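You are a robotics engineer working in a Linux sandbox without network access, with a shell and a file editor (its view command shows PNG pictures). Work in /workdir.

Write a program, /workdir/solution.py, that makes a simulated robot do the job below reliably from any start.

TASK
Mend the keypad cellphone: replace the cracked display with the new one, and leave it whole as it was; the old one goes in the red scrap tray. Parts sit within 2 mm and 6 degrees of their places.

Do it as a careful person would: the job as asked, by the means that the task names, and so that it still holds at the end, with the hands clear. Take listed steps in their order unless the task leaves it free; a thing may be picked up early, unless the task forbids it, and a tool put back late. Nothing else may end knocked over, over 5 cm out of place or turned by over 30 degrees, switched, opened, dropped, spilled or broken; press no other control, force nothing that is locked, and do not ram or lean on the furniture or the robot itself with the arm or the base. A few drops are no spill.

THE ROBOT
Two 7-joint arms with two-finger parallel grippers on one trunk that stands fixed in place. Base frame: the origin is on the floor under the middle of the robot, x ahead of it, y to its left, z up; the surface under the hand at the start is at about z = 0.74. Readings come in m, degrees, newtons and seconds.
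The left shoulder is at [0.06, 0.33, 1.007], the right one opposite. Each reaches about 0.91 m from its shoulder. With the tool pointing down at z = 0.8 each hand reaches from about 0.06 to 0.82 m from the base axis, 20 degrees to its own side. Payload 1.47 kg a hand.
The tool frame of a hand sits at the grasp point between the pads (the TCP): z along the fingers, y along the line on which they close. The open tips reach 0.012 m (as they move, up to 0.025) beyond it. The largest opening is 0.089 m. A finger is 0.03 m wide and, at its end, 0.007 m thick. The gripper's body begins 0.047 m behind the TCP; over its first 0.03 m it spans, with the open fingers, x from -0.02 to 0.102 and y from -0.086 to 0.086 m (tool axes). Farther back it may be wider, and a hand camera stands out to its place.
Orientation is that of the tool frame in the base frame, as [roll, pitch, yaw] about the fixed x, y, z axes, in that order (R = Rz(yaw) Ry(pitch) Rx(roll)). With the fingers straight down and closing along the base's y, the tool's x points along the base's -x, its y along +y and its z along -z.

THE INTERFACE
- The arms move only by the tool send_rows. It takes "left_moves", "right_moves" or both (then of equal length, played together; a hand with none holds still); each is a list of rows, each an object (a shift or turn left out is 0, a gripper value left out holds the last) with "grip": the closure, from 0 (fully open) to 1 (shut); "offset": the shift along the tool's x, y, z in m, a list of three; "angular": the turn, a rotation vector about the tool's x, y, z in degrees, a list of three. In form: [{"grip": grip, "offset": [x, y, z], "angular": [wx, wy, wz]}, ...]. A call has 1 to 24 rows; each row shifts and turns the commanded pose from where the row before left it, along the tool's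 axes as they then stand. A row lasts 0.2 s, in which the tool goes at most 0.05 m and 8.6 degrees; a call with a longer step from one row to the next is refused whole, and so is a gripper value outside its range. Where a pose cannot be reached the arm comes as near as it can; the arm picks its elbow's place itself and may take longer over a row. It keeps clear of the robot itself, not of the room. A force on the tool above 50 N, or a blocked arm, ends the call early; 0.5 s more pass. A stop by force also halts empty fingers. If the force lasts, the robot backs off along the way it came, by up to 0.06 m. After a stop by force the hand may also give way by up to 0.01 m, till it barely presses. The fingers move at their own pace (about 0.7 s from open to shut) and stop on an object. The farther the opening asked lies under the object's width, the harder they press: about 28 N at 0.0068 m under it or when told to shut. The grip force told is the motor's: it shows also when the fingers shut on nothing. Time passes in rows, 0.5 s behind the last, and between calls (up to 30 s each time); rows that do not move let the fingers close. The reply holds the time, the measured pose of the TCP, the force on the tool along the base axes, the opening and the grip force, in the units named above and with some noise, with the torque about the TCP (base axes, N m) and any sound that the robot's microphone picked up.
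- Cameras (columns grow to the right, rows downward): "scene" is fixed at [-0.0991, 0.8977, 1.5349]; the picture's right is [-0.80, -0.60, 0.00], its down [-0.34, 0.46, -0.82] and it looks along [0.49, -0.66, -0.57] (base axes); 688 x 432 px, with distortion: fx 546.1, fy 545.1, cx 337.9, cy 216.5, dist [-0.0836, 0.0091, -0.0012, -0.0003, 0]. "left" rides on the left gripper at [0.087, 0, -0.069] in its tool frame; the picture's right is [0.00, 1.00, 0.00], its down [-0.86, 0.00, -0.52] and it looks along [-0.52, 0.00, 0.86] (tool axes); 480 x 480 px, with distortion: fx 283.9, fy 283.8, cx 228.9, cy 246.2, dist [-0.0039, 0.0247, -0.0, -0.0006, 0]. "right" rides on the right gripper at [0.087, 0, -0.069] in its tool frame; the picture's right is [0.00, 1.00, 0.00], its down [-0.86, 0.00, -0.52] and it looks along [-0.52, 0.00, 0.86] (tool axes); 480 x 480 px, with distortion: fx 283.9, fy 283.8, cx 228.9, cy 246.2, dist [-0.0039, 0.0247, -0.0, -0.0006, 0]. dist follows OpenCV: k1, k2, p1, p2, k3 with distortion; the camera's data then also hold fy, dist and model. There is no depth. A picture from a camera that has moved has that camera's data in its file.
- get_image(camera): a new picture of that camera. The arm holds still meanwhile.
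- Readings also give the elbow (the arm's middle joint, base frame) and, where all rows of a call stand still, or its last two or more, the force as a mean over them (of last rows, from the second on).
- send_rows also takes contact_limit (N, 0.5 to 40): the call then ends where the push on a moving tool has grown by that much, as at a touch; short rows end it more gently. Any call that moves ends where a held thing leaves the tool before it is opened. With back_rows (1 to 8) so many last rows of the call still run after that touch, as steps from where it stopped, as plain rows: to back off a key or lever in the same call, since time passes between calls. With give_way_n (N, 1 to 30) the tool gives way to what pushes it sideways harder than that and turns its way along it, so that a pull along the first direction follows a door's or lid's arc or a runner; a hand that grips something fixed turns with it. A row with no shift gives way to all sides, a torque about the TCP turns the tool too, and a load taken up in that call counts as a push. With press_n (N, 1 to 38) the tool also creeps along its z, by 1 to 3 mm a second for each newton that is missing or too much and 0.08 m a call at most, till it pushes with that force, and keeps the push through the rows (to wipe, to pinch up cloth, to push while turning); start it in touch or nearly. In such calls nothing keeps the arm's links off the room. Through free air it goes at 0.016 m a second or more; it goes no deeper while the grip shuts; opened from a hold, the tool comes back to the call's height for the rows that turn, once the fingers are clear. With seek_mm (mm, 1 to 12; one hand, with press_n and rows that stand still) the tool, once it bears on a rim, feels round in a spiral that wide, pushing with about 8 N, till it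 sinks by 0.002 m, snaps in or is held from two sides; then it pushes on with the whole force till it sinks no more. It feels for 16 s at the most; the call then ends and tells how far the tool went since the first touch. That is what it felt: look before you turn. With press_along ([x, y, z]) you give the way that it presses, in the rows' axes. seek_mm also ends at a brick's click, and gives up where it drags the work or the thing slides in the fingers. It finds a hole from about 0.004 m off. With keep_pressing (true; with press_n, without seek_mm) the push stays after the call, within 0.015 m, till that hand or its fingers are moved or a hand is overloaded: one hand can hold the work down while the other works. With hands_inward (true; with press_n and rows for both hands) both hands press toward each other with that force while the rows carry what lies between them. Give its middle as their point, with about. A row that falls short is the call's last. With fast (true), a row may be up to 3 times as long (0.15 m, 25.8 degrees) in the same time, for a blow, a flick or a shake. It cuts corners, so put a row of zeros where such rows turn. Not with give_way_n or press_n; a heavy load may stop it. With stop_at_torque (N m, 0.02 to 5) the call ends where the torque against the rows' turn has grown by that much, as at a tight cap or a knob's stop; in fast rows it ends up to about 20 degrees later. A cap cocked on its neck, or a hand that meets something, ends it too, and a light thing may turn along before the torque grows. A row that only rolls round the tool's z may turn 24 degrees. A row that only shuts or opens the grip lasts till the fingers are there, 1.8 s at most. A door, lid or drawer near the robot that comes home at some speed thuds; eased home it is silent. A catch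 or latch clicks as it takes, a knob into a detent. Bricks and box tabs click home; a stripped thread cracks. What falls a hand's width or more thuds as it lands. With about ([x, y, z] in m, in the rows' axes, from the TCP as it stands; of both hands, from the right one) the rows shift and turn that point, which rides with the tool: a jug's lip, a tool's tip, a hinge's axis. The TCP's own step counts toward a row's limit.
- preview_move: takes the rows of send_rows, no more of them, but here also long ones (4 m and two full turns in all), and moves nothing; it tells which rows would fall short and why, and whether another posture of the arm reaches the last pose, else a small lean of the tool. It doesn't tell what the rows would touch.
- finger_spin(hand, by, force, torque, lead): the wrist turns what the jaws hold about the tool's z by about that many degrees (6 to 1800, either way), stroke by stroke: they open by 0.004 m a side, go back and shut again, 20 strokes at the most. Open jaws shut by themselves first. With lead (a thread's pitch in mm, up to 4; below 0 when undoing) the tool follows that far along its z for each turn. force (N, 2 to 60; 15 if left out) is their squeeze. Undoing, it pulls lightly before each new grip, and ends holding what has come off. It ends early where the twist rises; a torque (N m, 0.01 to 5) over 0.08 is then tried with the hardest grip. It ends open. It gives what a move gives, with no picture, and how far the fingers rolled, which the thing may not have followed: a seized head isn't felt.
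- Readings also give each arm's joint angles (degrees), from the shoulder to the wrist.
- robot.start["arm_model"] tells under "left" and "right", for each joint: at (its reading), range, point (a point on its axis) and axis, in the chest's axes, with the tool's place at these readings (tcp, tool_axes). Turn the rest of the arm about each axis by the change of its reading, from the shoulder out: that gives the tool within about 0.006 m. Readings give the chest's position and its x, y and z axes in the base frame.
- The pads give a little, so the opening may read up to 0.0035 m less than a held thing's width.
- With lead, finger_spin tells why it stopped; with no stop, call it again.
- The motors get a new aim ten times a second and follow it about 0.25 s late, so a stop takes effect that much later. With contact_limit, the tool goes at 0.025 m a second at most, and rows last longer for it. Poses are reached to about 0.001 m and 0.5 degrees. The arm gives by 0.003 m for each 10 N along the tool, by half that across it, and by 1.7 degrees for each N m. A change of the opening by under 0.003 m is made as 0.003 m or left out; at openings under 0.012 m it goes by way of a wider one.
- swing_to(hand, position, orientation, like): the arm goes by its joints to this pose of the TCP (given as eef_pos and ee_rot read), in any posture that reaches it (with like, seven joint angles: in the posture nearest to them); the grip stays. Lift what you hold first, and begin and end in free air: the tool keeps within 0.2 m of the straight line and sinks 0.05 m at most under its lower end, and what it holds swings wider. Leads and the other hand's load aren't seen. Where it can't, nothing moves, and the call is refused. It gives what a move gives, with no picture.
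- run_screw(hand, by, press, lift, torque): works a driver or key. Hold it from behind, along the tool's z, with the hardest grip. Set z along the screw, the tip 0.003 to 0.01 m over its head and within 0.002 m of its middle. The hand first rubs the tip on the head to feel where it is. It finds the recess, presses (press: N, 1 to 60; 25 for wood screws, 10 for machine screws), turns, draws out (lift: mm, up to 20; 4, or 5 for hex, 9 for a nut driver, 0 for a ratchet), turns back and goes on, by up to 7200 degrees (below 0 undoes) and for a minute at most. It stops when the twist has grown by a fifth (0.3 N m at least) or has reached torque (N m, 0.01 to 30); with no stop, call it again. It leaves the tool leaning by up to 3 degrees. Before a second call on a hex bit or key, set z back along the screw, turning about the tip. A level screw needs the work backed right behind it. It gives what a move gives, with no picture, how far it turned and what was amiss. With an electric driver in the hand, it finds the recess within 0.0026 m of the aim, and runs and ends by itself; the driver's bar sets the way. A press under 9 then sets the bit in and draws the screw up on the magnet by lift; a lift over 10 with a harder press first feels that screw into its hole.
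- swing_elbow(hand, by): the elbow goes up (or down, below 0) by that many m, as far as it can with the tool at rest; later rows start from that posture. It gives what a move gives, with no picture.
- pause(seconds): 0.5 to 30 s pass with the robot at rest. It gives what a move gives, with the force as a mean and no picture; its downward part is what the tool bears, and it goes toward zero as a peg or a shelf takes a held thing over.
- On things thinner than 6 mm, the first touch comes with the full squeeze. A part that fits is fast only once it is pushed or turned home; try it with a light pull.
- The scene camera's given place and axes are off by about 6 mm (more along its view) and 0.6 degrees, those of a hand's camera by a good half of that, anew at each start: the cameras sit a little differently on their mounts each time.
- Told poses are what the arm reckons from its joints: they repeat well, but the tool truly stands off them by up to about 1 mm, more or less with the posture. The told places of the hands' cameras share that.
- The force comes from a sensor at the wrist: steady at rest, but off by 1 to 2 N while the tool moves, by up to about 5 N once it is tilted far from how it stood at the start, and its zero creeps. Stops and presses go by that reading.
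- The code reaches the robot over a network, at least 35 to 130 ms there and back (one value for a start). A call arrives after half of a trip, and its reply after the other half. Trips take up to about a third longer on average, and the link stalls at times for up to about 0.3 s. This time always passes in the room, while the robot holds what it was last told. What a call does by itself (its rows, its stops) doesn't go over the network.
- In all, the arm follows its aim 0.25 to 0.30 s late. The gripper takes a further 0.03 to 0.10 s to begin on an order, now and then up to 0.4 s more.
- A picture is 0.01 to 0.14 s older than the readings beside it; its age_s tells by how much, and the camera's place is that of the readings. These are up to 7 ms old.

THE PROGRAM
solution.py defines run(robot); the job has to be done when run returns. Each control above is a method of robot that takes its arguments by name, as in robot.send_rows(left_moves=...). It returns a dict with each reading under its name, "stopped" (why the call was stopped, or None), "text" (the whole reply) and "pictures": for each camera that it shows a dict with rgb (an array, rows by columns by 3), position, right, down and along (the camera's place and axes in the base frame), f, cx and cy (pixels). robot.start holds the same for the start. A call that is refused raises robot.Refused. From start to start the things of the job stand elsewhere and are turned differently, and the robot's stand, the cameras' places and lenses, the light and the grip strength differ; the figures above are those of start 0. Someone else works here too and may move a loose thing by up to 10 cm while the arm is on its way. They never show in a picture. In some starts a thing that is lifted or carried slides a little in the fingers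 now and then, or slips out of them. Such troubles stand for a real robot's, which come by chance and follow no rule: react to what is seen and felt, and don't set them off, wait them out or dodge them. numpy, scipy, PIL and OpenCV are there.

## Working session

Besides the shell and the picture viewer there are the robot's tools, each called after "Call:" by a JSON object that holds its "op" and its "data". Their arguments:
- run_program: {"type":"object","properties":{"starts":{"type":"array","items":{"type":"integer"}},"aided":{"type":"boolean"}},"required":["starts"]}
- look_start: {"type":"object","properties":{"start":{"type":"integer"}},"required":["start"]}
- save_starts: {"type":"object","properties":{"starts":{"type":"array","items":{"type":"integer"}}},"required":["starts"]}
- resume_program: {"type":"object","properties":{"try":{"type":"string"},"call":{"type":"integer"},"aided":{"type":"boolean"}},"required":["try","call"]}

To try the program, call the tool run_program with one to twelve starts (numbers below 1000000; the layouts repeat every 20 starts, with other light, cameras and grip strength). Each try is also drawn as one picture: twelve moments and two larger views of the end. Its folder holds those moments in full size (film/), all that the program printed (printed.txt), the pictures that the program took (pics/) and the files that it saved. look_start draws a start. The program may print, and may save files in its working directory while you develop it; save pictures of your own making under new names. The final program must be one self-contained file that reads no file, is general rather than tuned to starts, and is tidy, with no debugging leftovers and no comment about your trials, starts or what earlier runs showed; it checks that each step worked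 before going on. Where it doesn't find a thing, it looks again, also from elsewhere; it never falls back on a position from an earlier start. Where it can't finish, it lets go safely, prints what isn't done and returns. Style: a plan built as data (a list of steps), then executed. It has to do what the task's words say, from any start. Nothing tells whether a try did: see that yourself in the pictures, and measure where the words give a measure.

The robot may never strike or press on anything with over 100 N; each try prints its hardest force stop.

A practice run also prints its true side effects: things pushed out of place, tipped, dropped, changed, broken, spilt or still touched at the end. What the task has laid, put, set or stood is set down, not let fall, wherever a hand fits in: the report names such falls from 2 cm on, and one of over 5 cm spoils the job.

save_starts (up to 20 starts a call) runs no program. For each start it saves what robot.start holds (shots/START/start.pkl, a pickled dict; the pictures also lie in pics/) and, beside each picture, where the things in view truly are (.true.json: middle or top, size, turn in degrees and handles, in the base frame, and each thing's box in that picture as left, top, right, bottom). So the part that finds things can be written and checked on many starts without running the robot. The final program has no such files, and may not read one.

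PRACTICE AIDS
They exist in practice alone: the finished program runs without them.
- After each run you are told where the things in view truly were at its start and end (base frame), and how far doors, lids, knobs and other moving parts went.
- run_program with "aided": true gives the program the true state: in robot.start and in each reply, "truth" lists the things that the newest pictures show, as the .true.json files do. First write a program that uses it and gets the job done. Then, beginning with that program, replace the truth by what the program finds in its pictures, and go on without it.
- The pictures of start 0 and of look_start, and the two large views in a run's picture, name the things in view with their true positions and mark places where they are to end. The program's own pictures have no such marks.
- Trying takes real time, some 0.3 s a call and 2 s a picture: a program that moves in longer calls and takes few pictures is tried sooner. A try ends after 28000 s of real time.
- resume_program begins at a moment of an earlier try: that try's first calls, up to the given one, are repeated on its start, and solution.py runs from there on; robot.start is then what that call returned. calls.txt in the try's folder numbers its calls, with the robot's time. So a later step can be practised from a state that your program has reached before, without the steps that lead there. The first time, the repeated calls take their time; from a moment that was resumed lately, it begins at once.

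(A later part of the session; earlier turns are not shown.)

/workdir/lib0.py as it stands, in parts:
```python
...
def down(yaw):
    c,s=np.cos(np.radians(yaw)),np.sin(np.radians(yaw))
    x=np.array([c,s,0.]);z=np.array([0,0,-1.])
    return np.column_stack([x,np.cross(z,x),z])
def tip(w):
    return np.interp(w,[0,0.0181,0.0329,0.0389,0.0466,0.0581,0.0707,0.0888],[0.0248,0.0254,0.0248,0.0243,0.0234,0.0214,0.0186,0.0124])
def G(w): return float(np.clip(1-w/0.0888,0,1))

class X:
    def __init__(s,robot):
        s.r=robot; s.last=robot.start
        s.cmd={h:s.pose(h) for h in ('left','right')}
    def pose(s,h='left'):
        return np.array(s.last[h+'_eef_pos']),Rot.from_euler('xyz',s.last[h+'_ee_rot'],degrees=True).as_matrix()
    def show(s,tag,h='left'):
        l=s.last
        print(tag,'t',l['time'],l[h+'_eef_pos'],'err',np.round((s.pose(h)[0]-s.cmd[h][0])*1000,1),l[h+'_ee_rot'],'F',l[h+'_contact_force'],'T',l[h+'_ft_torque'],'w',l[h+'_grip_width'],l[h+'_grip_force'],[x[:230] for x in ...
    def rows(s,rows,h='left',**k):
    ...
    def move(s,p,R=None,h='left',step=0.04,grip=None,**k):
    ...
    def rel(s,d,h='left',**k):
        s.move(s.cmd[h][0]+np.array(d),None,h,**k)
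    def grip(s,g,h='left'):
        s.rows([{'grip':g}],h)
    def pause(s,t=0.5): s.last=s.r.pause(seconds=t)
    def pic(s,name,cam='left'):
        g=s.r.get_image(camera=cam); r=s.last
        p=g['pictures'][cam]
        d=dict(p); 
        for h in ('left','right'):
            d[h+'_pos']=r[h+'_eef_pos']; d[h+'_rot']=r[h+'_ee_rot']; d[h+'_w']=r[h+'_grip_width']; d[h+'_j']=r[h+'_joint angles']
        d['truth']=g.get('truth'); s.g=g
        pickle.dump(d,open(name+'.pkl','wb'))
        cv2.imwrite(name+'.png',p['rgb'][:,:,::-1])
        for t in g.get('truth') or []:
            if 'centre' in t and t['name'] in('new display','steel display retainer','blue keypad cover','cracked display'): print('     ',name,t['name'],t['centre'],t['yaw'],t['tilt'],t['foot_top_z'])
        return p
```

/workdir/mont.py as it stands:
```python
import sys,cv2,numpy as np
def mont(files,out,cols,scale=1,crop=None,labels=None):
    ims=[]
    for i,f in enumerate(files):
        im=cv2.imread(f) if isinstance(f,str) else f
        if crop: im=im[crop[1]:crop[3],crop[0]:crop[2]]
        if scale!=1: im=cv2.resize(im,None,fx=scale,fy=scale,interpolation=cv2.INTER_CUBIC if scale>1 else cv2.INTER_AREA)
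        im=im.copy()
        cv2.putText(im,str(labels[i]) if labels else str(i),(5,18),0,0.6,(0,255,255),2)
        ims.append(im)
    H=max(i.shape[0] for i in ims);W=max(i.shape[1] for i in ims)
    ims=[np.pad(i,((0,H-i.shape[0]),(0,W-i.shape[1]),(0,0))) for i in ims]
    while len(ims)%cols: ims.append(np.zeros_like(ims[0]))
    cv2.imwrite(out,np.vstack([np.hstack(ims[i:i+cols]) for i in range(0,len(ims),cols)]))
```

View /workdir/my/a.png

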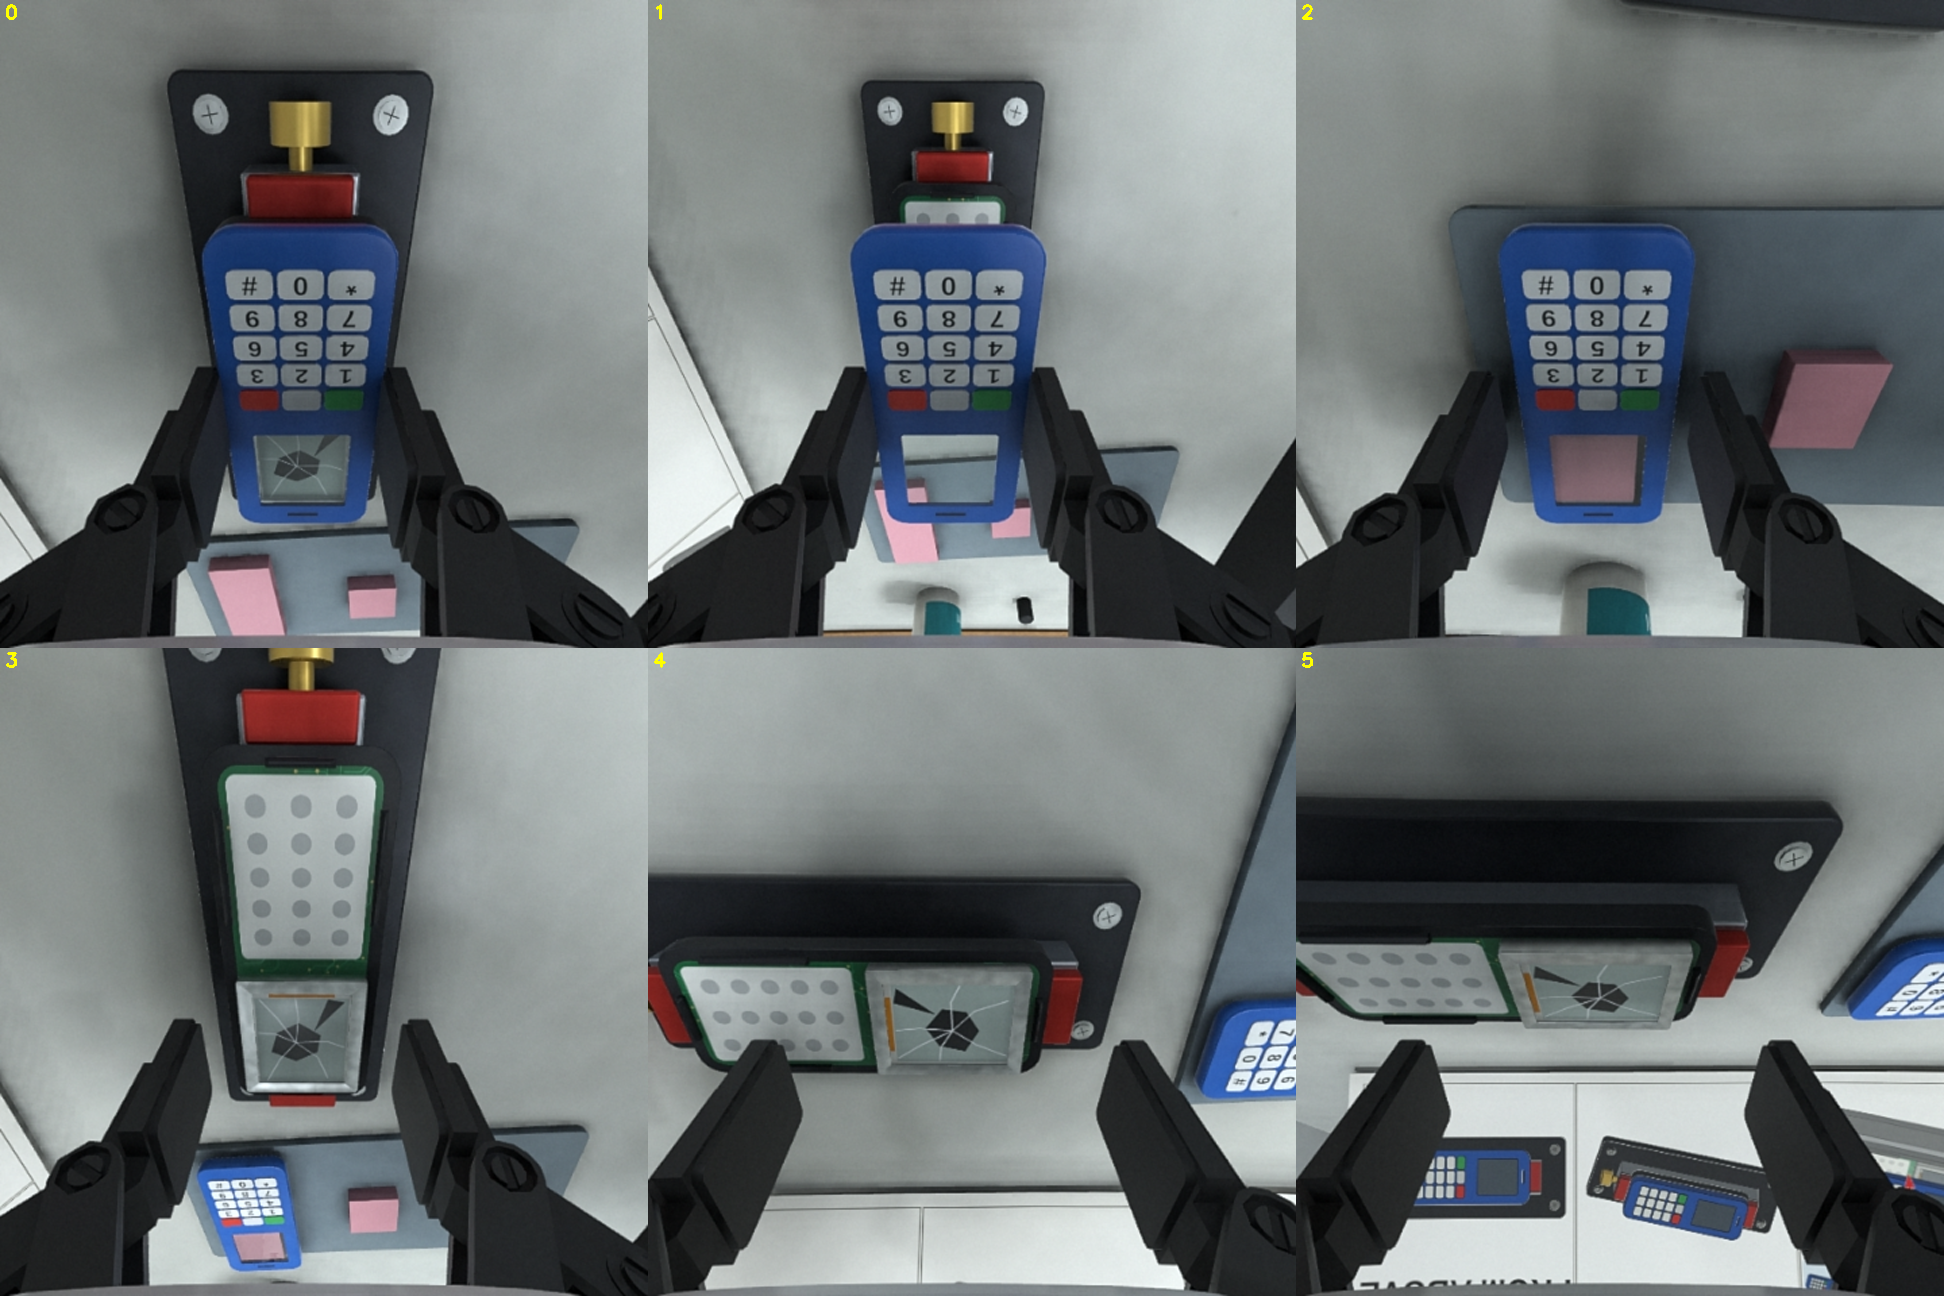

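```bash
cd /workdir; tail -3 runs/005_start0/calls.txt | cut -c1-200; python3 - <<'E'
s=open('lib0.py').read()
s=s.replace("class X:","LOG=open('log.txt','w')\ndef print(*a):\n    LOG.write(' '.join(str(x) for x in a)+'\\n'); LOG.flush()\n\nclass X:")
s=s.replace("def pic(s,name,cam='left'):","def pic(s,name,cam='left',what=None):")
s=s.replace("t['name'] in('new display','steel display retainer','blue keypad cover','cracked display')","what and what in t['name']")
s=s.replace("x[:230]","x[:60]")
open('lib0.py','w').write(s)
E
cat lib0.py > solution.py; cat >> solution.py <<'E'

def run(robot):
    x=X(robot)
    R=down(-90); P=np.array([0.458,0.043]); RB=down(-85)
    a=np.radians(5); u=np.array([np.cos(a),np.sin(a)]); B=np.array([0.415,0.196])
    def pull(n):
        for i in range(n):
            x.rel([0,0,0.0015]); x.show('up')
        x.rel([0,0,0.04],step=0.01); x.show('up')
    x.move([*P,0.85],R,grip=G(0.048))
    x.move([*P,0.803],R,step=0.01); x.show('a')
    x.grip(G(0.044))
    x.move([*P,0.79],R,step=0.001,contact_limit=2); x.show('touch')
    x.rel([0,0,0.001]); x.show('b')
    x.pic('h0')
    x.grip(1); x.show('grip'); x.pic('h1')
    pull(7)
    x.pic('h2',what='retainer')
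    x.move([*B,0.85],RB)
    x.move([*B,0.785],RB); x.pic('h3',what='retainer')
    x.move([*B,0.76],RB,step=0.0015,contact_limit=3); x.show('touch')
    x.grip(G(0.048)); x.show('open'); x.pic('h4',what='retainer')
    x.rel([0,0,0.06]); x.pic('h5')
    x.move([*P,0.85],R,grip=G(0.044)); x.pic('h6')
    x.move([*P,0.803],R,step=0.01); x.show('a')
    x.move([*P,0.79],R,step=0.001,contact_limit=2); x.show('touch')
    x.rel([0,0,0.0015]); x.show('b')
    x.pic('h7')
    x.grip(1); x.show('grip'); x.pic('h8')
    pull(5)
    x.pic('h9',what='cracked')
    x.move([0.463,-0.151,0.85],R)
    x.move([0.463,-0.151,0.778],R); x.pic('h10',what='cracked')
    x.move([0.463,-0.151,0.76],R,step=0.0015,contact_limit=3); x.show('touch')
    x.grip(G(0.044)); x.pic('h11',what='cracked')
    x.rel([0,0,0.08]); x.pic('h12',what='cracked')
    x.move([*P,0.85],R); x.pic('h13')
    x.move([*P,0.802],R); x.pic('h14')
    x.move([*P,0.85],R)
    R2=down(180)
    x.grip(0)
    x.move([0.458,0.043,0.85],R2)
    x.move([0.468,0.043,0.795],R2); x.pic('h15')
    x.move([0.458,0.043,0.85],R2)
    x.move([0.458,0.043,0.85],R)
E
```

```text
42 39.8 s get_image
43 41.2 s send_rows
44 44.2 s send_rows
```

Call:
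{"op": "resume_program", "data": {"try": "005_start0", "call": 44, "aided": true}}

```text
start 0: the program ran to its end; ended at 104 s after 59 calls; force stops 0; side effects: none; picture: runs/006_start0/film.png
truly, at the start (base frame, m): new display middle [0.343, 0.19, 0.755], turned -85.0 degrees; steel display retainer middle [0.458, 0.043, 0.775], turned -90.0 degrees; blue keypad cover middle [0.458, 0.017, 0.777], turned -90.0 degrees; cracked display middle [0.458, 0.043, 0.775], turned -90.0 degrees; red scrap tray top [0.463, -0.151, 0.744], turned -90.0 degrees; red scrap tray middle [0.463, -0.151, 0.752], turned -90.0 degrees; small parts board middle [0.415, 0.196, 0.746], turned -85.0 degrees; screen spray bottle middle [0.473, 0.33, 0.797], turned -90.0 degrees; teal spray cap middle [0.328, 0.332, 0.758], turned 90.0 degrees; black spray nozzle middle [0.393, 0.335, 0.748], turned 90.0 degrees; keypad cellphone leaflet middle [0.696, 0.097, 0.873], turned -89.0 degrees
truly, at the end (base frame, m): new display middle [0.343, 0.19, 0.755], turned -85.0 degrees; steel display retainer middle [0.416, 0.196, 0.75], turned -85.0 degrees; blue keypad cover middle [0.487, 0.202, 0.752], turned -85.0 degrees; cracked display middle [0.464, -0.151, 0.746], turned -90.0 degrees; red scrap tray top [0.463, -0.151, 0.744], turned -90.0 degrees; small parts board middle [0.415, 0.196, 0.746], turned -85.0 degrees; red scrap tray middle [0.463, -0.151, 0.752], turned -90.0 degrees; keypad cellphone leaflet middle [0.696, 0.097, 0.873], turned -89.0 degrees; screen spray bottle middle [0.473, 0.33, 0.797], turned -90.0 degrees; black spray nozzle middle [0.393, 0.335, 0.748], turned 90.0 degrees; teal spray cap middle [0.328, 0.332, 0.758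], turned 90.0 degrees
```

```bash
cd /workdir; cat runs/006_start0/log.txt | cut -c1-200; python3 -c "
from mont import *
d='runs/006_start0/'
mont([d+f'h{i}.png' for i in [1,4,5,7,9,11,14,15]],'my/a.png',4,1.0)
"
```

```text
a t 47.2 [0.4581, 0.0434, 0.8028] err [ 0.1  0.4 -0.2] [179.8, 0.3, -90.0] F [-0.3, -0.2, 0.0] T [0.04, -0.05, 0.0] w 0.0481 0.1 []
touch t 50.5 [0.4583, 0.0432, 0.7968] err [0.3 0.2 0. ] [179.7, 0.3, -90.0] F [0.1, -0.2, 0.2] T [0.04, -0.01, 0.01] w 0.044 0.1 ['stopped in row 10 (left hand): the force on the tool changed']
b t 51.3 [0.4582, 0.0432, 0.7975] err [ 0.2  0.2 -0.3] [179.8, 0.3, -90.0] F [-0.2, -0.2, 0.1] T [0.05, -0.04, 0.01] w 0.044 0.1 []
grip t 52.7 [0.458, 0.0432, 0.7976] err [ 0.   0.2 -0.2] [179.8, 0.0, -90.0] F [0.2, -0.2, 0.6] T [0.1, 0.09, 0.0] w 0.0389 27.9 []
up t 53.5 [0.458, 0.0432, 0.7976] err [ 0.   0.2 -1.7] [179.8, 0.0, -90.0] F [1.2, -0.9, -2.3] T [0.07, 0.08, 0.01] w 0.0389 27.8 []
up t 54.4 [0.4579, 0.0433, 0.8007] err [-0.1  0.3 -0.1] [-180.0, -0.1, -90.0] F [-0.1, -0.2, 0.0] T [0.03, -0.02, 0.0] w 0.0389 28.0 ['heard: pop']
up t 55.2 [0.458, 0.0433, 0.8019] err [ 0.   0.3 -0.4] [-180.0, -0.1, -90.0] F [-0.3, -0.1, 0.0] T [0.03, -0.05, 0.0] w 0.0389 28.1 []
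up t 56.0 [0.4582, 0.0431, 0.804] err [0.2 0.1 0.2] [-180.0, -0.1, -90.0] F [-0.3, -0.1, 0.3] T [0.02, -0.04, -0.01] w 0.0389 28.2 []
up t 56.8 [0.4581, 0.0431, 0.805] err [ 0.1  0.1 -0.3] [-180.0, -0.1, -90.0] F [-0.3, -0.1, -0.2] T [0.02, -0.04, 0.0] w 0.0389 27.7 []
up t 57.6 [0.4583, 0.043, 0.8069] err [0.3 0.  0.1] [-180.0, -0.1, -90.0] F [-0.2, 0.0, 0.4] T [0.01, -0.03, 0.01] w 0.0389 27.8 []
up t 58.4 [0.4582, 0.043, 0.8081] err [ 0.2  0.  -0.2] [-180.0, -0.1, -90.0] F [-0.3, -0.1, 0.0] T [0.02, -0.04, 0.01] w 0.0389 27.9 []
up t 60.0 [0.4583, 0.0434, 0.8484] err [0.3 0.4 0.1] [179.8, 0.2, -90.0] F [0.1, -0.1, 0.0] T [0.02, 0.02, 0.0] w 0.0389 28.1 []
      h2 steel display retainer [0.458, 0.044, 0.826] -90.0 0 [0.824, 0.828]
      h3 steel display retainer [0.415, 0.197, 0.763] -85.0 0 [0.76, 0.765]
touch t 65.0 [0.4154, 0.1958, 0.7738] err [ 0.4 -0.2  0. ] [179.9, 0.2, -85.0] F [0.1, -0.2, 0.1] T [0.03, 0.01, 0.0] w 0.0389 27.8 ['stopped in row 10 (left hand): the force on the tool changed']
open t 66.0 [0.4154, 0.1957, 0.7738] err [ 0.4 -0.3  0. ] [179.9, 0.2, -85.0] F [0.1, -0.1, 0.3] T [0.01, 0.01, 0.0] w 0.0481 0.2 []
      h4 steel display retainer [0.416, 0.196, 0.75] -85.0 7 [0.745, 0.754]
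a t 71.9 [0.4582, 0.0432, 0.8023] err [ 0.2  0.2 -0.7] [-180.0, 0.0, -90.2] F [0.0, -0.1, 0.0] T [0.03, 0.0, 0.0] w 0.044 0.1 []
touch t 74.2 [0.4584, 0.0436, 0.7968] err [0.4 0.6 0. ] [-180.0, 0.0, -90.2] F [-0.1, -0.2, 0.4] T [0.03, 0.02, 0.02] w 0.044 0.0 ['stopped in row 8 (left hand): the force on the tool changed ']
b t 75.0 [0.4586, 0.0433, 0.7976] err [ 0.6  0.3 -0.7] [-180.0, 0.0, -90.2] F [0.0, -0.3, -0.1] T [0.05, 0.0, 0.0] w 0.044 0.2 []
grip t 76.6 [0.4581, 0.0433, 0.7977] err [ 0.1  0.3 -0.6] [-180.0, 0.0, -90.2] F [-0.1, -0.4, 0.0] T [0.06, 0.0, 0.02] w 0.0348 27.9 []
up t 77.5 [0.4581, 0.0433, 0.7978] err [ 0.1  0.3 -2. ] [-180.0, 0.0, -90.2] F [1.5, -1.5, -5.1] T [0.04, -0.04, 0.03] w 0.0348 28.1 []
up t 78.3 [0.4581, 0.0433, 0.7978] err [ 0.1  0.3 -3.5] [180.0, 0.0, -90.1] F [1.9, -2.0, -7.7] T [0.02, -0.07, 0.05] w 0.0348 27.7 []
up t 79.9 [0.4585, 0.043, 0.8023] err [ 0.5  0.  -0.5] [179.9, 0.0, -90.1] F [-0.1, 0.0, 0.0] T [0.01, -0.02, 0.0] w 0.0329 26.3 []
up t 80.7 [0.4583, 0.0431, 0.8044] err [0.3 0.1 0.1] [180.0, 0.0, -90.1] F [0.2, 0.0, -0.1] T [0.01, 0.02, 0.0] w 0.0329 26.4 []
up t 81.5 [0.4585, 0.0432, 0.8056] err [ 0.5  0.2 -0.2] [179.9, 0.0, -90.1] F [0.1, -0.1, -0.1] T [0.02, 0.03, 0.0] w 0.0329 26.9 []
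up t 83.1 [0.4581, 0.0429, 0.8464] err [ 0.1 -0.1  0.6] [179.9, 0.0, -90.1] F [-0.1, -0.1, -0.2] T [0.03, -0.02, 0.0] w 0.0329 26.5 []
      h9 cracked display [0.458, 0.043, 0.822] -90.0 0 [0.82, 0.824]
      h10 cracked display [0.463, -0.152, 0.753] -90.0 0 [0.751, 0.755]
touch t 88.2 [0.4633, -0.1511, 0.7702] err [ 0.3 -0.1  0. ] [180.0, 0.0, -90.1] F [-0.1, -0.3, 0.4] T [0.02, -0.05, 0.01] w 0.0329 26.5 ['stopped in row 8 (left hand): the force on the tool changed ']
      h11 cracked display [0.464, -0.151, 0.746] -90.0 0 [0.744, 0.748]
      h12 cracked display [0.464, -0.151, 0.746] -90.0 0 [0.744, 0.748]
```

View /workdir/my/a.png

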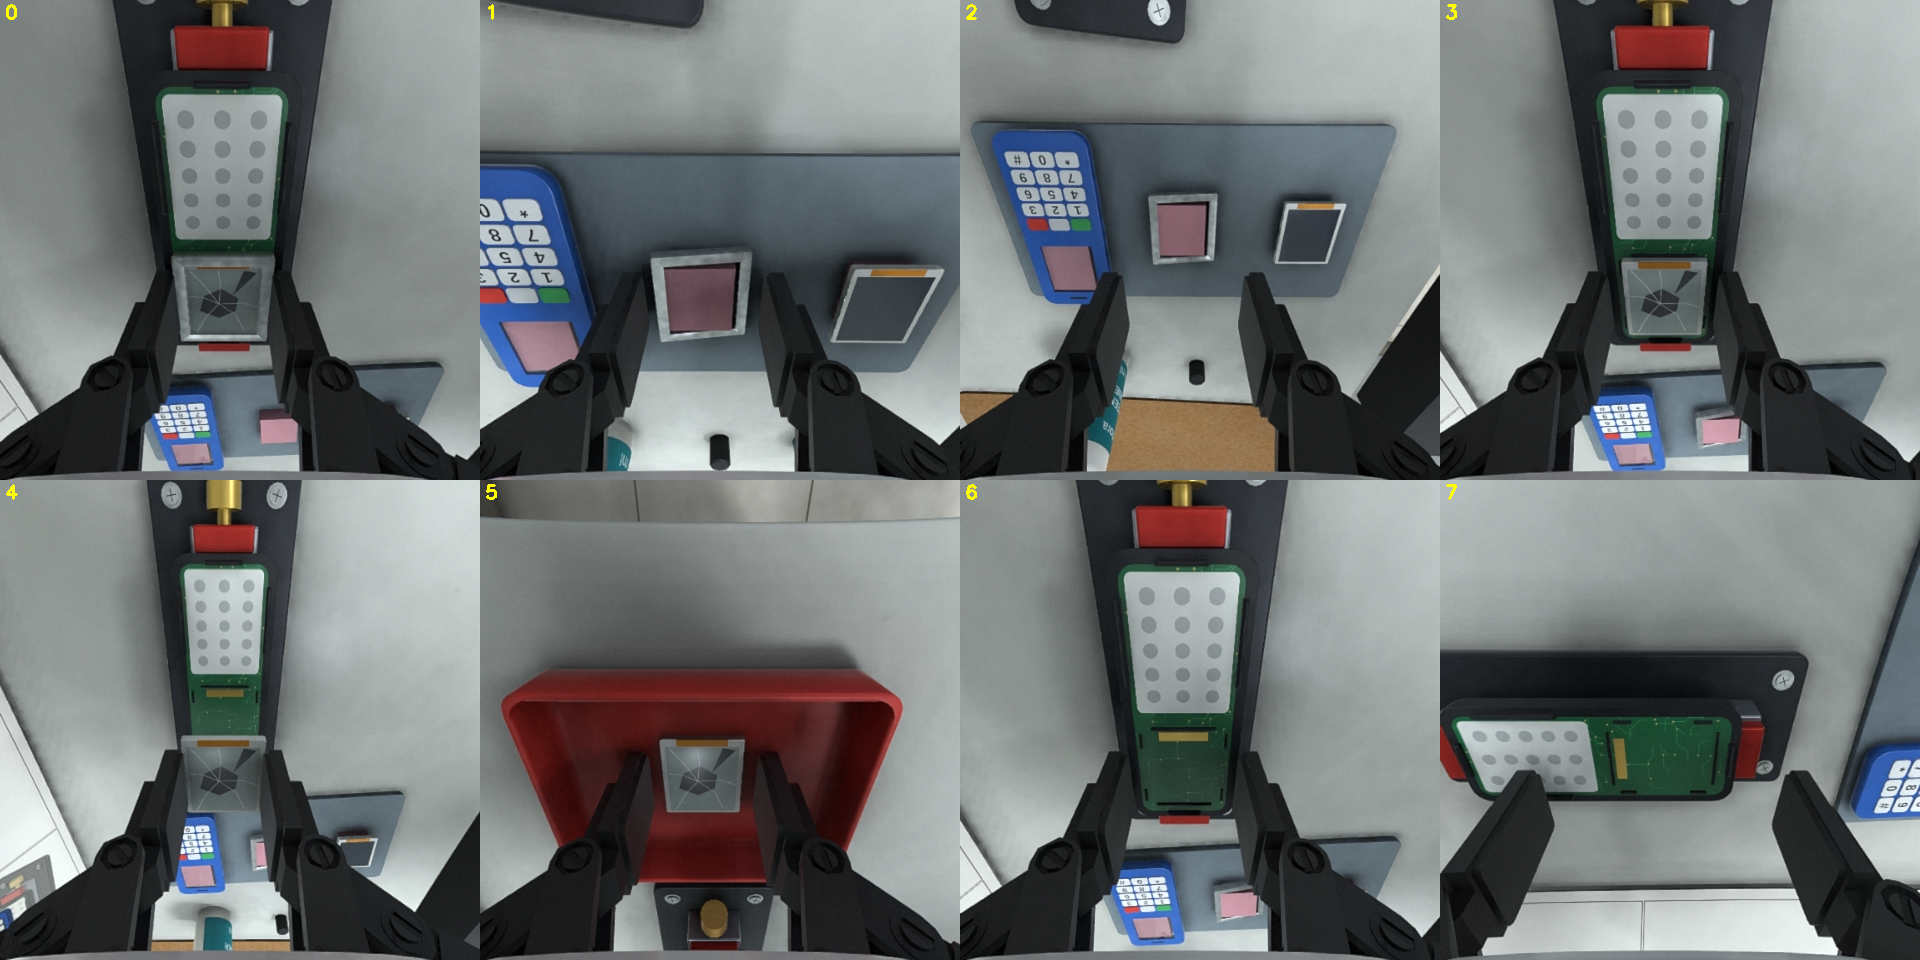

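```bash
cd /workdir; tail -1 runs/006_start0/calls.txt; cat lib0.py > solution.py; cat >> solution.py <<'E'

def run(robot):
    x=X(robot)
    R=down(-90); P=np.array([0.458,0.043]); RB=down(-85)
    a=np.radians(5); u=np.array([np.cos(a),np.sin(a)]); B=np.array([0.415,0.196])
    N=np.array([0.343,0.19])
    x.move([*N,0.85],RB,grip=G(0.044))
    x.move([*N,0.7798],RB,step=0.02); x.show('a'); x.pic('i0')
    x.grip(1); x.show('grip'); x.pic('i1',what='new')
    x.rel([0,0,0.04],step=0.01); x.pic('i2',what='new')
    x.move([*P,0.82],R); x.pic('i3',what='new')
    x.move([*P,0.805],R); x.pic('i4',what='new')
    for d in [(0,0),(0.5,0),(1,0),(1.5,0),(2.5,0),(-0.5,0),(-1,0),(-1.5,0),(-2.5,0),(0,0.5),(0,1),(0,1.5),(0,2.5),(0,-0.5),(0,-1),(0,-1.5),(0,-2.5),(0,0)]:
        q=P+np.array(d)/1000
        x.move([*q,0.808],R); x.move([*q,0.805],R); x.show('at'+str(d))
        x.move([*q,0.794],R,step=0.001,contact_limit=2); x.show('   touch')
        x.rel([0,0,0.005])
    x.pic('i5',what='new')
    x.move([*q,0.794],R,step=0.001,contact_limit=2); x.show('   touch')
    x.pic('i6',what='new')
    for i in range(4):
        x.rel([0,0,-0.001]); x.show('push')
    x.pic('i7',what='new')
    x.rel([0,0,0.004]); x.show('back')
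    x.grip(G(0.042)); x.pic('i8',what='new')
    x.rel([0,0,0.04]); x.pic('i9',what='new')
E
```

```text
103 103.8 s send_rows
```

Call:
{"op": "resume_program", "data": {"try": "006_start0", "call": 103, "aided": true}}

```text
start 0: the program ran to its end; ended at 212 s after 96 calls; force stops 1, the hardest at 50 N; side effects: none; picture: runs/007_start0/film.png
truly, at the start (base frame, m): new display middle [0.343, 0.19, 0.755], turned -85.0 degrees; steel display retainer middle [0.458, 0.043, 0.775], turned -90.0 degrees; blue keypad cover middle [0.458, 0.017, 0.777], turned -90.0 degrees; cracked display middle [0.458, 0.043, 0.775], turned -90.0 degrees; red scrap tray top [0.463, -0.151, 0.744], turned -90.0 degrees; red scrap tray middle [0.463, -0.151, 0.752], turned -90.0 degrees; small parts board middle [0.415, 0.196, 0.746], turned -85.0 degrees; screen spray bottle middle [0.473, 0.33, 0.797], turned -90.0 degrees; teal spray cap middle [0.328, 0.332, 0.758], turned 90.0 degrees; black spray nozzle middle [0.393, 0.335, 0.748], turned 90.0 degrees; keypad cellphone leaflet middle [0.696, 0.097, 0.873], turned -89.0 degrees
truly, at the end (base frame, m): new display middle [0.414, 0.049, 0.747], turned -110.0 degrees; steel display retainer middle [0.442, 0.169, 0.75], turned -76.0 degrees; blue keypad cover middle [0.511, 0.186, 0.752], turned -75.0 degrees; cracked display middle [0.464, -0.151, 0.746], turned -90.0 degrees; red scrap tray top [0.463, -0.151, 0.744], turned -90.0 degrees; small parts board middle [0.441, 0.169, 0.746], turned -75.0 degrees; red scrap tray middle [0.463, -0.151, 0.752], turned -90.0 degrees; keypad cellphone leaflet middle [0.696, 0.097, 0.873], turned -89.0 degrees; screen spray bottle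 middle [0.473, 0.33, 0.797], turned -90.0 degrees; black spray nozzle middle [0.393, 0.335, 0.748], turned 90.0 degrees; teal spray cap middle [0.328, 0.332, 0.758], turned 90.0 degrees
```

```bash
cd /workdir; cat runs/007_start0/log.txt | sed "s/\['stopped in row[^']*'/[stop/" | cut -c1-160 | grep -v "^at"; python3 -c "
from mont import *
d='runs/007_start0/'
mont([d+f'i{i}.png' for i in [0,1,4,6,8,9]],'my/a.png',3,2.5,crop=(120,190,330,390))
"
```

```text
a t 107.0 [0.3435, 0.1907, 0.7802] err [0.5 0.7 0.4] [-180.0, 0.2, -85.2] F [-0.1, -0.5, -0.1] T [0.08, -0.01, 0.0] w 0.044 0.1 []
grip t 108.3 [0.3452, 0.1899, 0.7843] err [ 2.2 -0.1  4.5] [-179.5, -0.2, -85.3] F [-1.2, 0.4, 8.5] T [0.0, -0.18, -0.01] w 0.0085 27.8 []
      i1 new display [0.356, 0.191, 0.755] -85.0 32 [0.745, 0.765]
      i2 new display [0.355, 0.19, 0.757] -85.0 43 [0.745, 0.77]
      i3 new display [0.414, 0.049, 0.747] -110.0 165 [0.74, 0.755]
      i4 new display [0.414, 0.049, 0.747] -110.0 165 [0.74, 0.755]
   touch t 116.0 [0.4592, 0.043, 0.7976] err [1.2 0.  0. ] [-179.6, -0.1, -90.2] F [-0.4, -0.1, 0.1] T [0.04, -0.03, 0.01] w 0.0 22.6 ['stops so far: 1, the har
   touch t 121.1 [0.4592, 0.0431, 0.7976] err [0.7 0.1 0. ] [-179.6, -0.1, -90.2] F [-0.2, -0.1, 0.2] T [0.03, -0.05, 0.0] w 0.0 22.8 ['stops so far: 1, the har
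   touch t 126.2 [0.4596, 0.0431, 0.7974] err [0.6 0.1 0. ] [-179.6, -0.1, -90.2] F [-0.3, -0.2, 0.0] T [0.05, -0.04, 0.01] w 0.0 22.5 ['stops so far: 1, the ha
   touch t 131.3 [0.46, 0.0432, 0.7975] err [0.5 0.2 0. ] [-179.5, -0.1, -90.2] F [0.0, -0.2, 0.3] T [0.03, -0.04, 0.01] w 0.0 23.5 ['stops so far: 1, the harde
   touch t 136.4 [0.4611, 0.0433, 0.7974] err [0.6 0.3 0. ] [-179.6, -0.1, -90.2] F [-0.2, -0.2, 0.2] T [0.04, -0.02, 0.0] w 0.0 22.2 ['stops so far: 1, the har
   touch t 141.6 [0.4582, 0.0433, 0.7975] err [0.7 0.3 0. ] [-179.6, -0.1, -90.2] F [-0.3, -0.2, 0.2] T [0.07, -0.01, 0.01] w 0.0 22.9 ['stops so far: 1, the ha
   touch t 146.8 [0.4581, 0.0431, 0.7975] err [1.1 0.1 0. ] [-179.6, -0.1, -90.2] F [-0.2, -0.1, 0.3] T [0.06, 0.02, 0.01] w 0.0 22.7 ['stops so far: 1, the har
   touch t 151.8 [0.4573, 0.0428, 0.7975] err [ 0.8 -0.2  0. ] [-179.5, -0.1, -90.2] F [0.3, -0.4, 0.3] T [0.03, 0.0, 0.0] w 0.0 22.8 ['stops so far: 1, the har
   touch t 156.8 [0.4556, 0.0432, 0.7973] err [0.1 0.2 0. ] [-179.6, -0.1, -90.2] F [0.0, -0.2, -0.2] T [0.05, -0.01, 0.01] w 0.0 22.7 ['stops so far: 1, the ha
   touch t 162.0 [0.4582, 0.0438, 0.7976] err [0.2 0.3 0. ] [-179.6, -0.1, -90.2] F [-0.2, -0.1, 0.1] T [0.04, 0.0, 0.01] w 0.0 22.4 ['stops so far: 1, the hard
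   touch t 167.1 [0.4587, 0.0439, 0.7974] err [ 0.7 -0.1  0. ] [-179.6, -0.1, -90.2] F [-0.1, -0.2, 0.2] T [0.06, 0.01, 0.0] w 0.0 23.1 ['stops so far: 1, the h
   touch t 172.2 [0.4586, 0.0446, 0.7976] err [0.6 0.1 0. ] [-179.5, -0.1, -90.2] F [0.1, -0.2, 0.4] T [0.08, 0.0, 0.0] w 0.0 23.2 ['stops so far: 1, the hardes
   touch t 177.2 [0.459, 0.0462, 0.7975] err [1.  0.7 0. ] [-179.5, -0.1, -90.2] F [0.1, -0.3, 0.2] T [0.06, 0.02, 0.0] w 0.0 22.8 ['stops so far: 1, the hardes
   touch t 182.3 [0.4588, 0.0424, 0.7974] err [ 0.8 -0.1  0. ] [-179.6, -0.1, -90.2] F [-0.3, 0.0, 0.4] T [0.05, 0.01, 0.01] w 0.0 22.8 ['stops so far: 1, the h
   touch t 187.4 [0.459, 0.0422, 0.7975] err [1.  0.2 0. ] [-179.6, -0.1, -90.2] F [-0.2, -0.2, 0.7] T [0.07, 0.0, 0.01] w 0.0 22.2 ['stops so far: 1, the harde
   touch t 192.5 [0.4585, 0.0415, 0.7976] err [0.5 0.  0. ] [-179.5, -0.1, -90.2] F [0.2, -0.4, 0.1] T [0.07, 0.01, 0.0] w 0.0 22.8 ['stops so far: 1, the harde
   touch t 197.6 [0.4588, 0.041, 0.7974] err [0.8 0.5 0. ] [-179.5, -0.1, -90.2] F [0.1, -0.3, 0.2] T [0.04, 0.0, 0.01] w 0.0 22.5 ['stops so far: 1, the hardes
   touch t 202.7 [0.4585, 0.043, 0.7974] err [0.5 0.  0. ] [-179.5, -0.1, -90.2] F [0.0, -0.2, 0.7] T [0.06, 0.02, 0.01] w 0.0 22.9 ['stops so far: 1, the harde
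      i5 new display [0.414, 0.049, 0.747] -110.0 165 [0.74, 0.755]
   touch t 205.7 [0.4587, 0.0432, 0.7978] err [0.7 0.2 0. ] [-179.6, -0.1, -90.2] F [-0.1, 0.0, 0.2] T [0.01, 0.0, 0.01] w 0.0 22.8 ['stops so far: 1, the harde
      i6 new display [0.414, 0.049, 0.747] -110.0 165 [0.74, 0.755]
push t 206.6 [0.4588, 0.0432, 0.7978] err [0.8 0.2 1. ] [-179.5, -0.1, -90.2] F [-0.4, 0.2, 2.4] T [0.07, 0.03, 0.02] w 0.0 23.0 ['stops so far: 1, the hardest 
push t 207.4 [0.4588, 0.0432, 0.7978] err [0.8 0.2 2. ] [-179.6, -0.1, -90.2] F [-1.5, 1.0, 4.7] T [0.08, 0.05, 0.01] w 0.0 22.5 ['stops so far: 1, the hardest 
push t 208.2 [0.4588, 0.0432, 0.7978] err [0.8 0.2 3. ] [-179.6, -0.1, -90.2] F [-2.3, 1.7, 6.9] T [0.09, 0.1, 0.01] w 0.0 22.4 ['stops so far: 1, the hardest a
push t 209.0 [0.4588, 0.0431, 0.7978] err [0.8 0.1 4. ] [-179.6, -0.1, -90.2] F [-3.2, 2.3, 8.9] T [0.12, 0.11, 0.0] w 0.0 22.8 ['stops so far: 1, the hardest a
      i7 new display [0.414, 0.049, 0.747] -110.0 165 [0.74, 0.755]
back t 209.9 [0.4588, 0.0432, 0.7978] err [0.8 0.2 0. ] [-179.6, -0.1, -90.2] F [0.1, 0.0, 0.7] T [0.0, 0.01, 0.0] w 0.0 23.1 ['stops so far: 1, the hardest at 
      i8 new display [0.414, 0.049, 0.747] -110.0 165 [0.74, 0.755]
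      i9 new display [0.414, 0.049, 0.747] -110.0 165 [0.74, 0.755]
```

View /workdir/my/a.png

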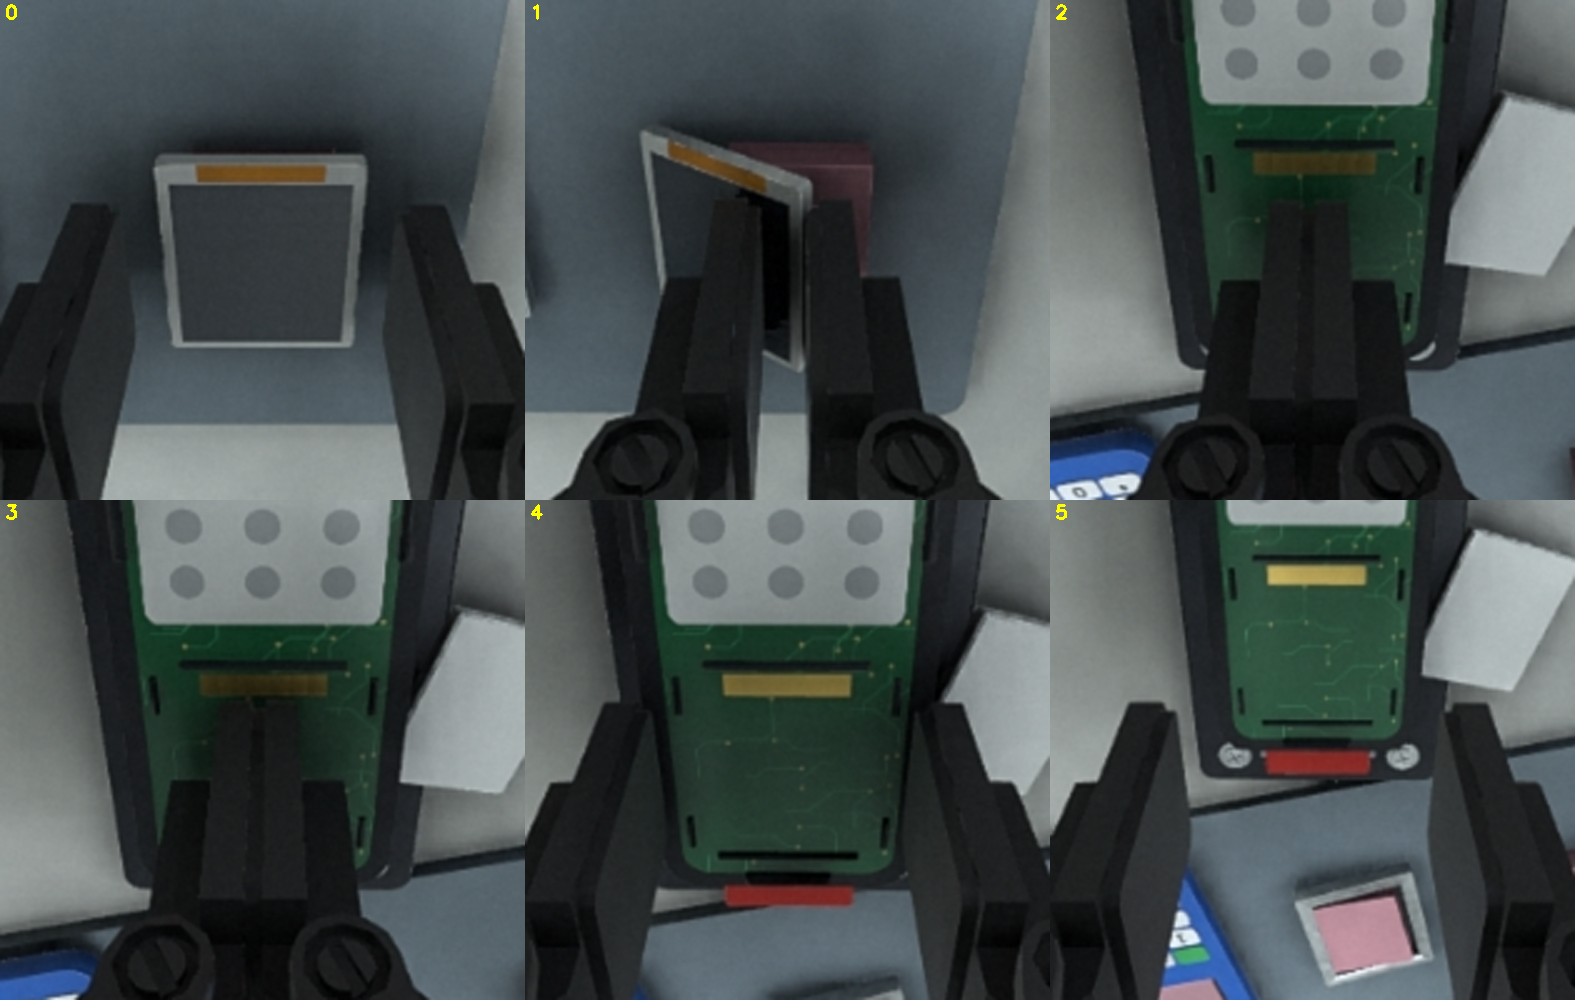

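```bash
cd /workdir; python3 - <<'E'
s=open('lib0.py').read()
s=s.replace("x[:60] for x in","x[:14] for x in").replace("'left joints',","'left joints','stops so',")
open('lib0.py','w').write(s)
E
cat lib0.py > solution.py; cat >> solution.py <<'E'

def run(robot):
    x=X(robot)
    R=down(-90); P=np.array([0.458,0.043]); RB=down(-85)
    a=np.radians(5); u=np.array([np.cos(a),np.sin(a)]); B=np.array([0.415,0.196])
    N=np.array([0.343,0.19])
    for w in [0.02,0.03,0.033,0.04]:
        x.move([*P,0.803],R,grip=G(w)); x.move([*P,0.79],R,step=0.001,contact_limit=2); x.show('rib touch %.3f tip %.4f'%(w,x.pose()[0][2]-tip(w)))
    x.move([*P,0.82],R)
    x.move([*N,0.82],RB,grip=G(0.02))
    x.move([*N,0.786],RB); x.move([*N,0.77],RB,step=0.001,contact_limit=2); x.show('top touch %.4f'%(x.pose()[0][2]-tip(0.02)))
    x.move([*N,0.79],RB); x.grip(G(0.04))
    x.move([*N,0.773],RB,step=0.005); x.move([*N,0.76],RB,step=0.001,contact_limit=2); x.show('board touch %.4f'%(x.pose()[0][2]-tip(0.04)))
    x.move([*N,0.7785],RB,step=0.002); x.show('a'); x.pic('i0')
    x.grip(G(0.026)); x.show('grip'); x.pic('i1',what='new')
    x.rel([0,0,0.04],step=0.01); x.pic('i2',what='new')
    x.move([*P,0.82],R); x.pic('i3',what='new')
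    x.move([*P,0.805],R); x.pic('i4',what='new')
    for d in [(0,0),(0.5,0),(1,0),(1.5,0),(2.5,0),(-0.5,0),(-1,0),(-1.5,0),(-2.5,0),(0,0.5),(0,1),(0,1.5),(0,2.5),(0,-0.5),(0,-1),(0,-1.5),(0,-2.5),(0,0)]:
        q=P+np.array(d)/1000
        x.move([*q,0.808],R); x.move([*q,0.804],R); x.show('at'+str(d))
        x.move([*q,0.794],R,step=0.001,contact_limit=2); x.show('   touch')
        x.rel([0,0,0.005])
    x.pic('i5',what='new')
    x.move([*q,0.794],R,step=0.001,contact_limit=2); x.show('   touch')
    x.pic('i6',what='new')
    for i in range(4):
        x.rel([0,0,-0.001]); x.show('push')
    x.pic('i7',what='new')
    x.rel([0,0,0.004]); x.show('back')
    x.grip(G(0.042)); x.pic('i8',what='new')
    x.rel([0,0,0.04]); x.pic('i9',what='new')
E
```

```text
(no output)
```

Call:
{"op": "resume_program", "data": {"try": "006_start0", "call": 103, "aided": true}}

```text
start 0: the program ran to its end; ended at 228 s after 111 calls; force stops 0; side effects: none; picture: runs/008_start0/film.png
truly, at the start (base frame, m): new display middle [0.343, 0.19, 0.755], turned -85.0 degrees; steel display retainer middle [0.458, 0.043, 0.775], turned -90.0 degrees; blue keypad cover middle [0.458, 0.017, 0.777], turned -90.0 degrees; cracked display middle [0.458, 0.043, 0.775], turned -90.0 degrees; red scrap tray top [0.463, -0.151, 0.744], turned -90.0 degrees; red scrap tray middle [0.463, -0.151, 0.752], turned -90.0 degrees; small parts board middle [0.415, 0.196, 0.746], turned -85.0 degrees; screen spray bottle middle [0.473, 0.33, 0.797], turned -90.0 degrees; teal spray cap middle [0.328, 0.332, 0.758], turned 90.0 degrees; black spray nozzle middle [0.393, 0.335, 0.748], turned 90.0 degrees; keypad cellphone leaflet middle [0.696, 0.097, 0.873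], turned -89.0 degrees
truly, at the end (base frame, m): new display middle [0.458, 0.043, 0.775], turned -90.0 degrees; steel display retainer middle [0.416, 0.196, 0.75], turned -85.0 degrees; blue keypad cover middle [0.487, 0.202, 0.752], turned -85.0 degrees; cracked display middle [0.464, -0.151, 0.746], turned -90.0 degrees; red scrap tray top [0.463, -0.151, 0.744], turned -90.0 degrees; small parts board middle [0.415, 0.196, 0.746], turned -85.0 degrees; red scrap tray middle [0.463, -0.151, 0.752], turned -90.0 degrees; keypad cellphone leaflet middle [0.696, 0.097, 0.873], turned -89.0 degrees; screen spray bottle middle [0.473, 0.33, 0.797], turned -90.0 degrees; black spray nozzle middle [0.393, 0.335, 0.748], turned 90.0 degrees; teal spray cap middle [0.328, 0.332, 0.758], turned 90.0 degrees
```

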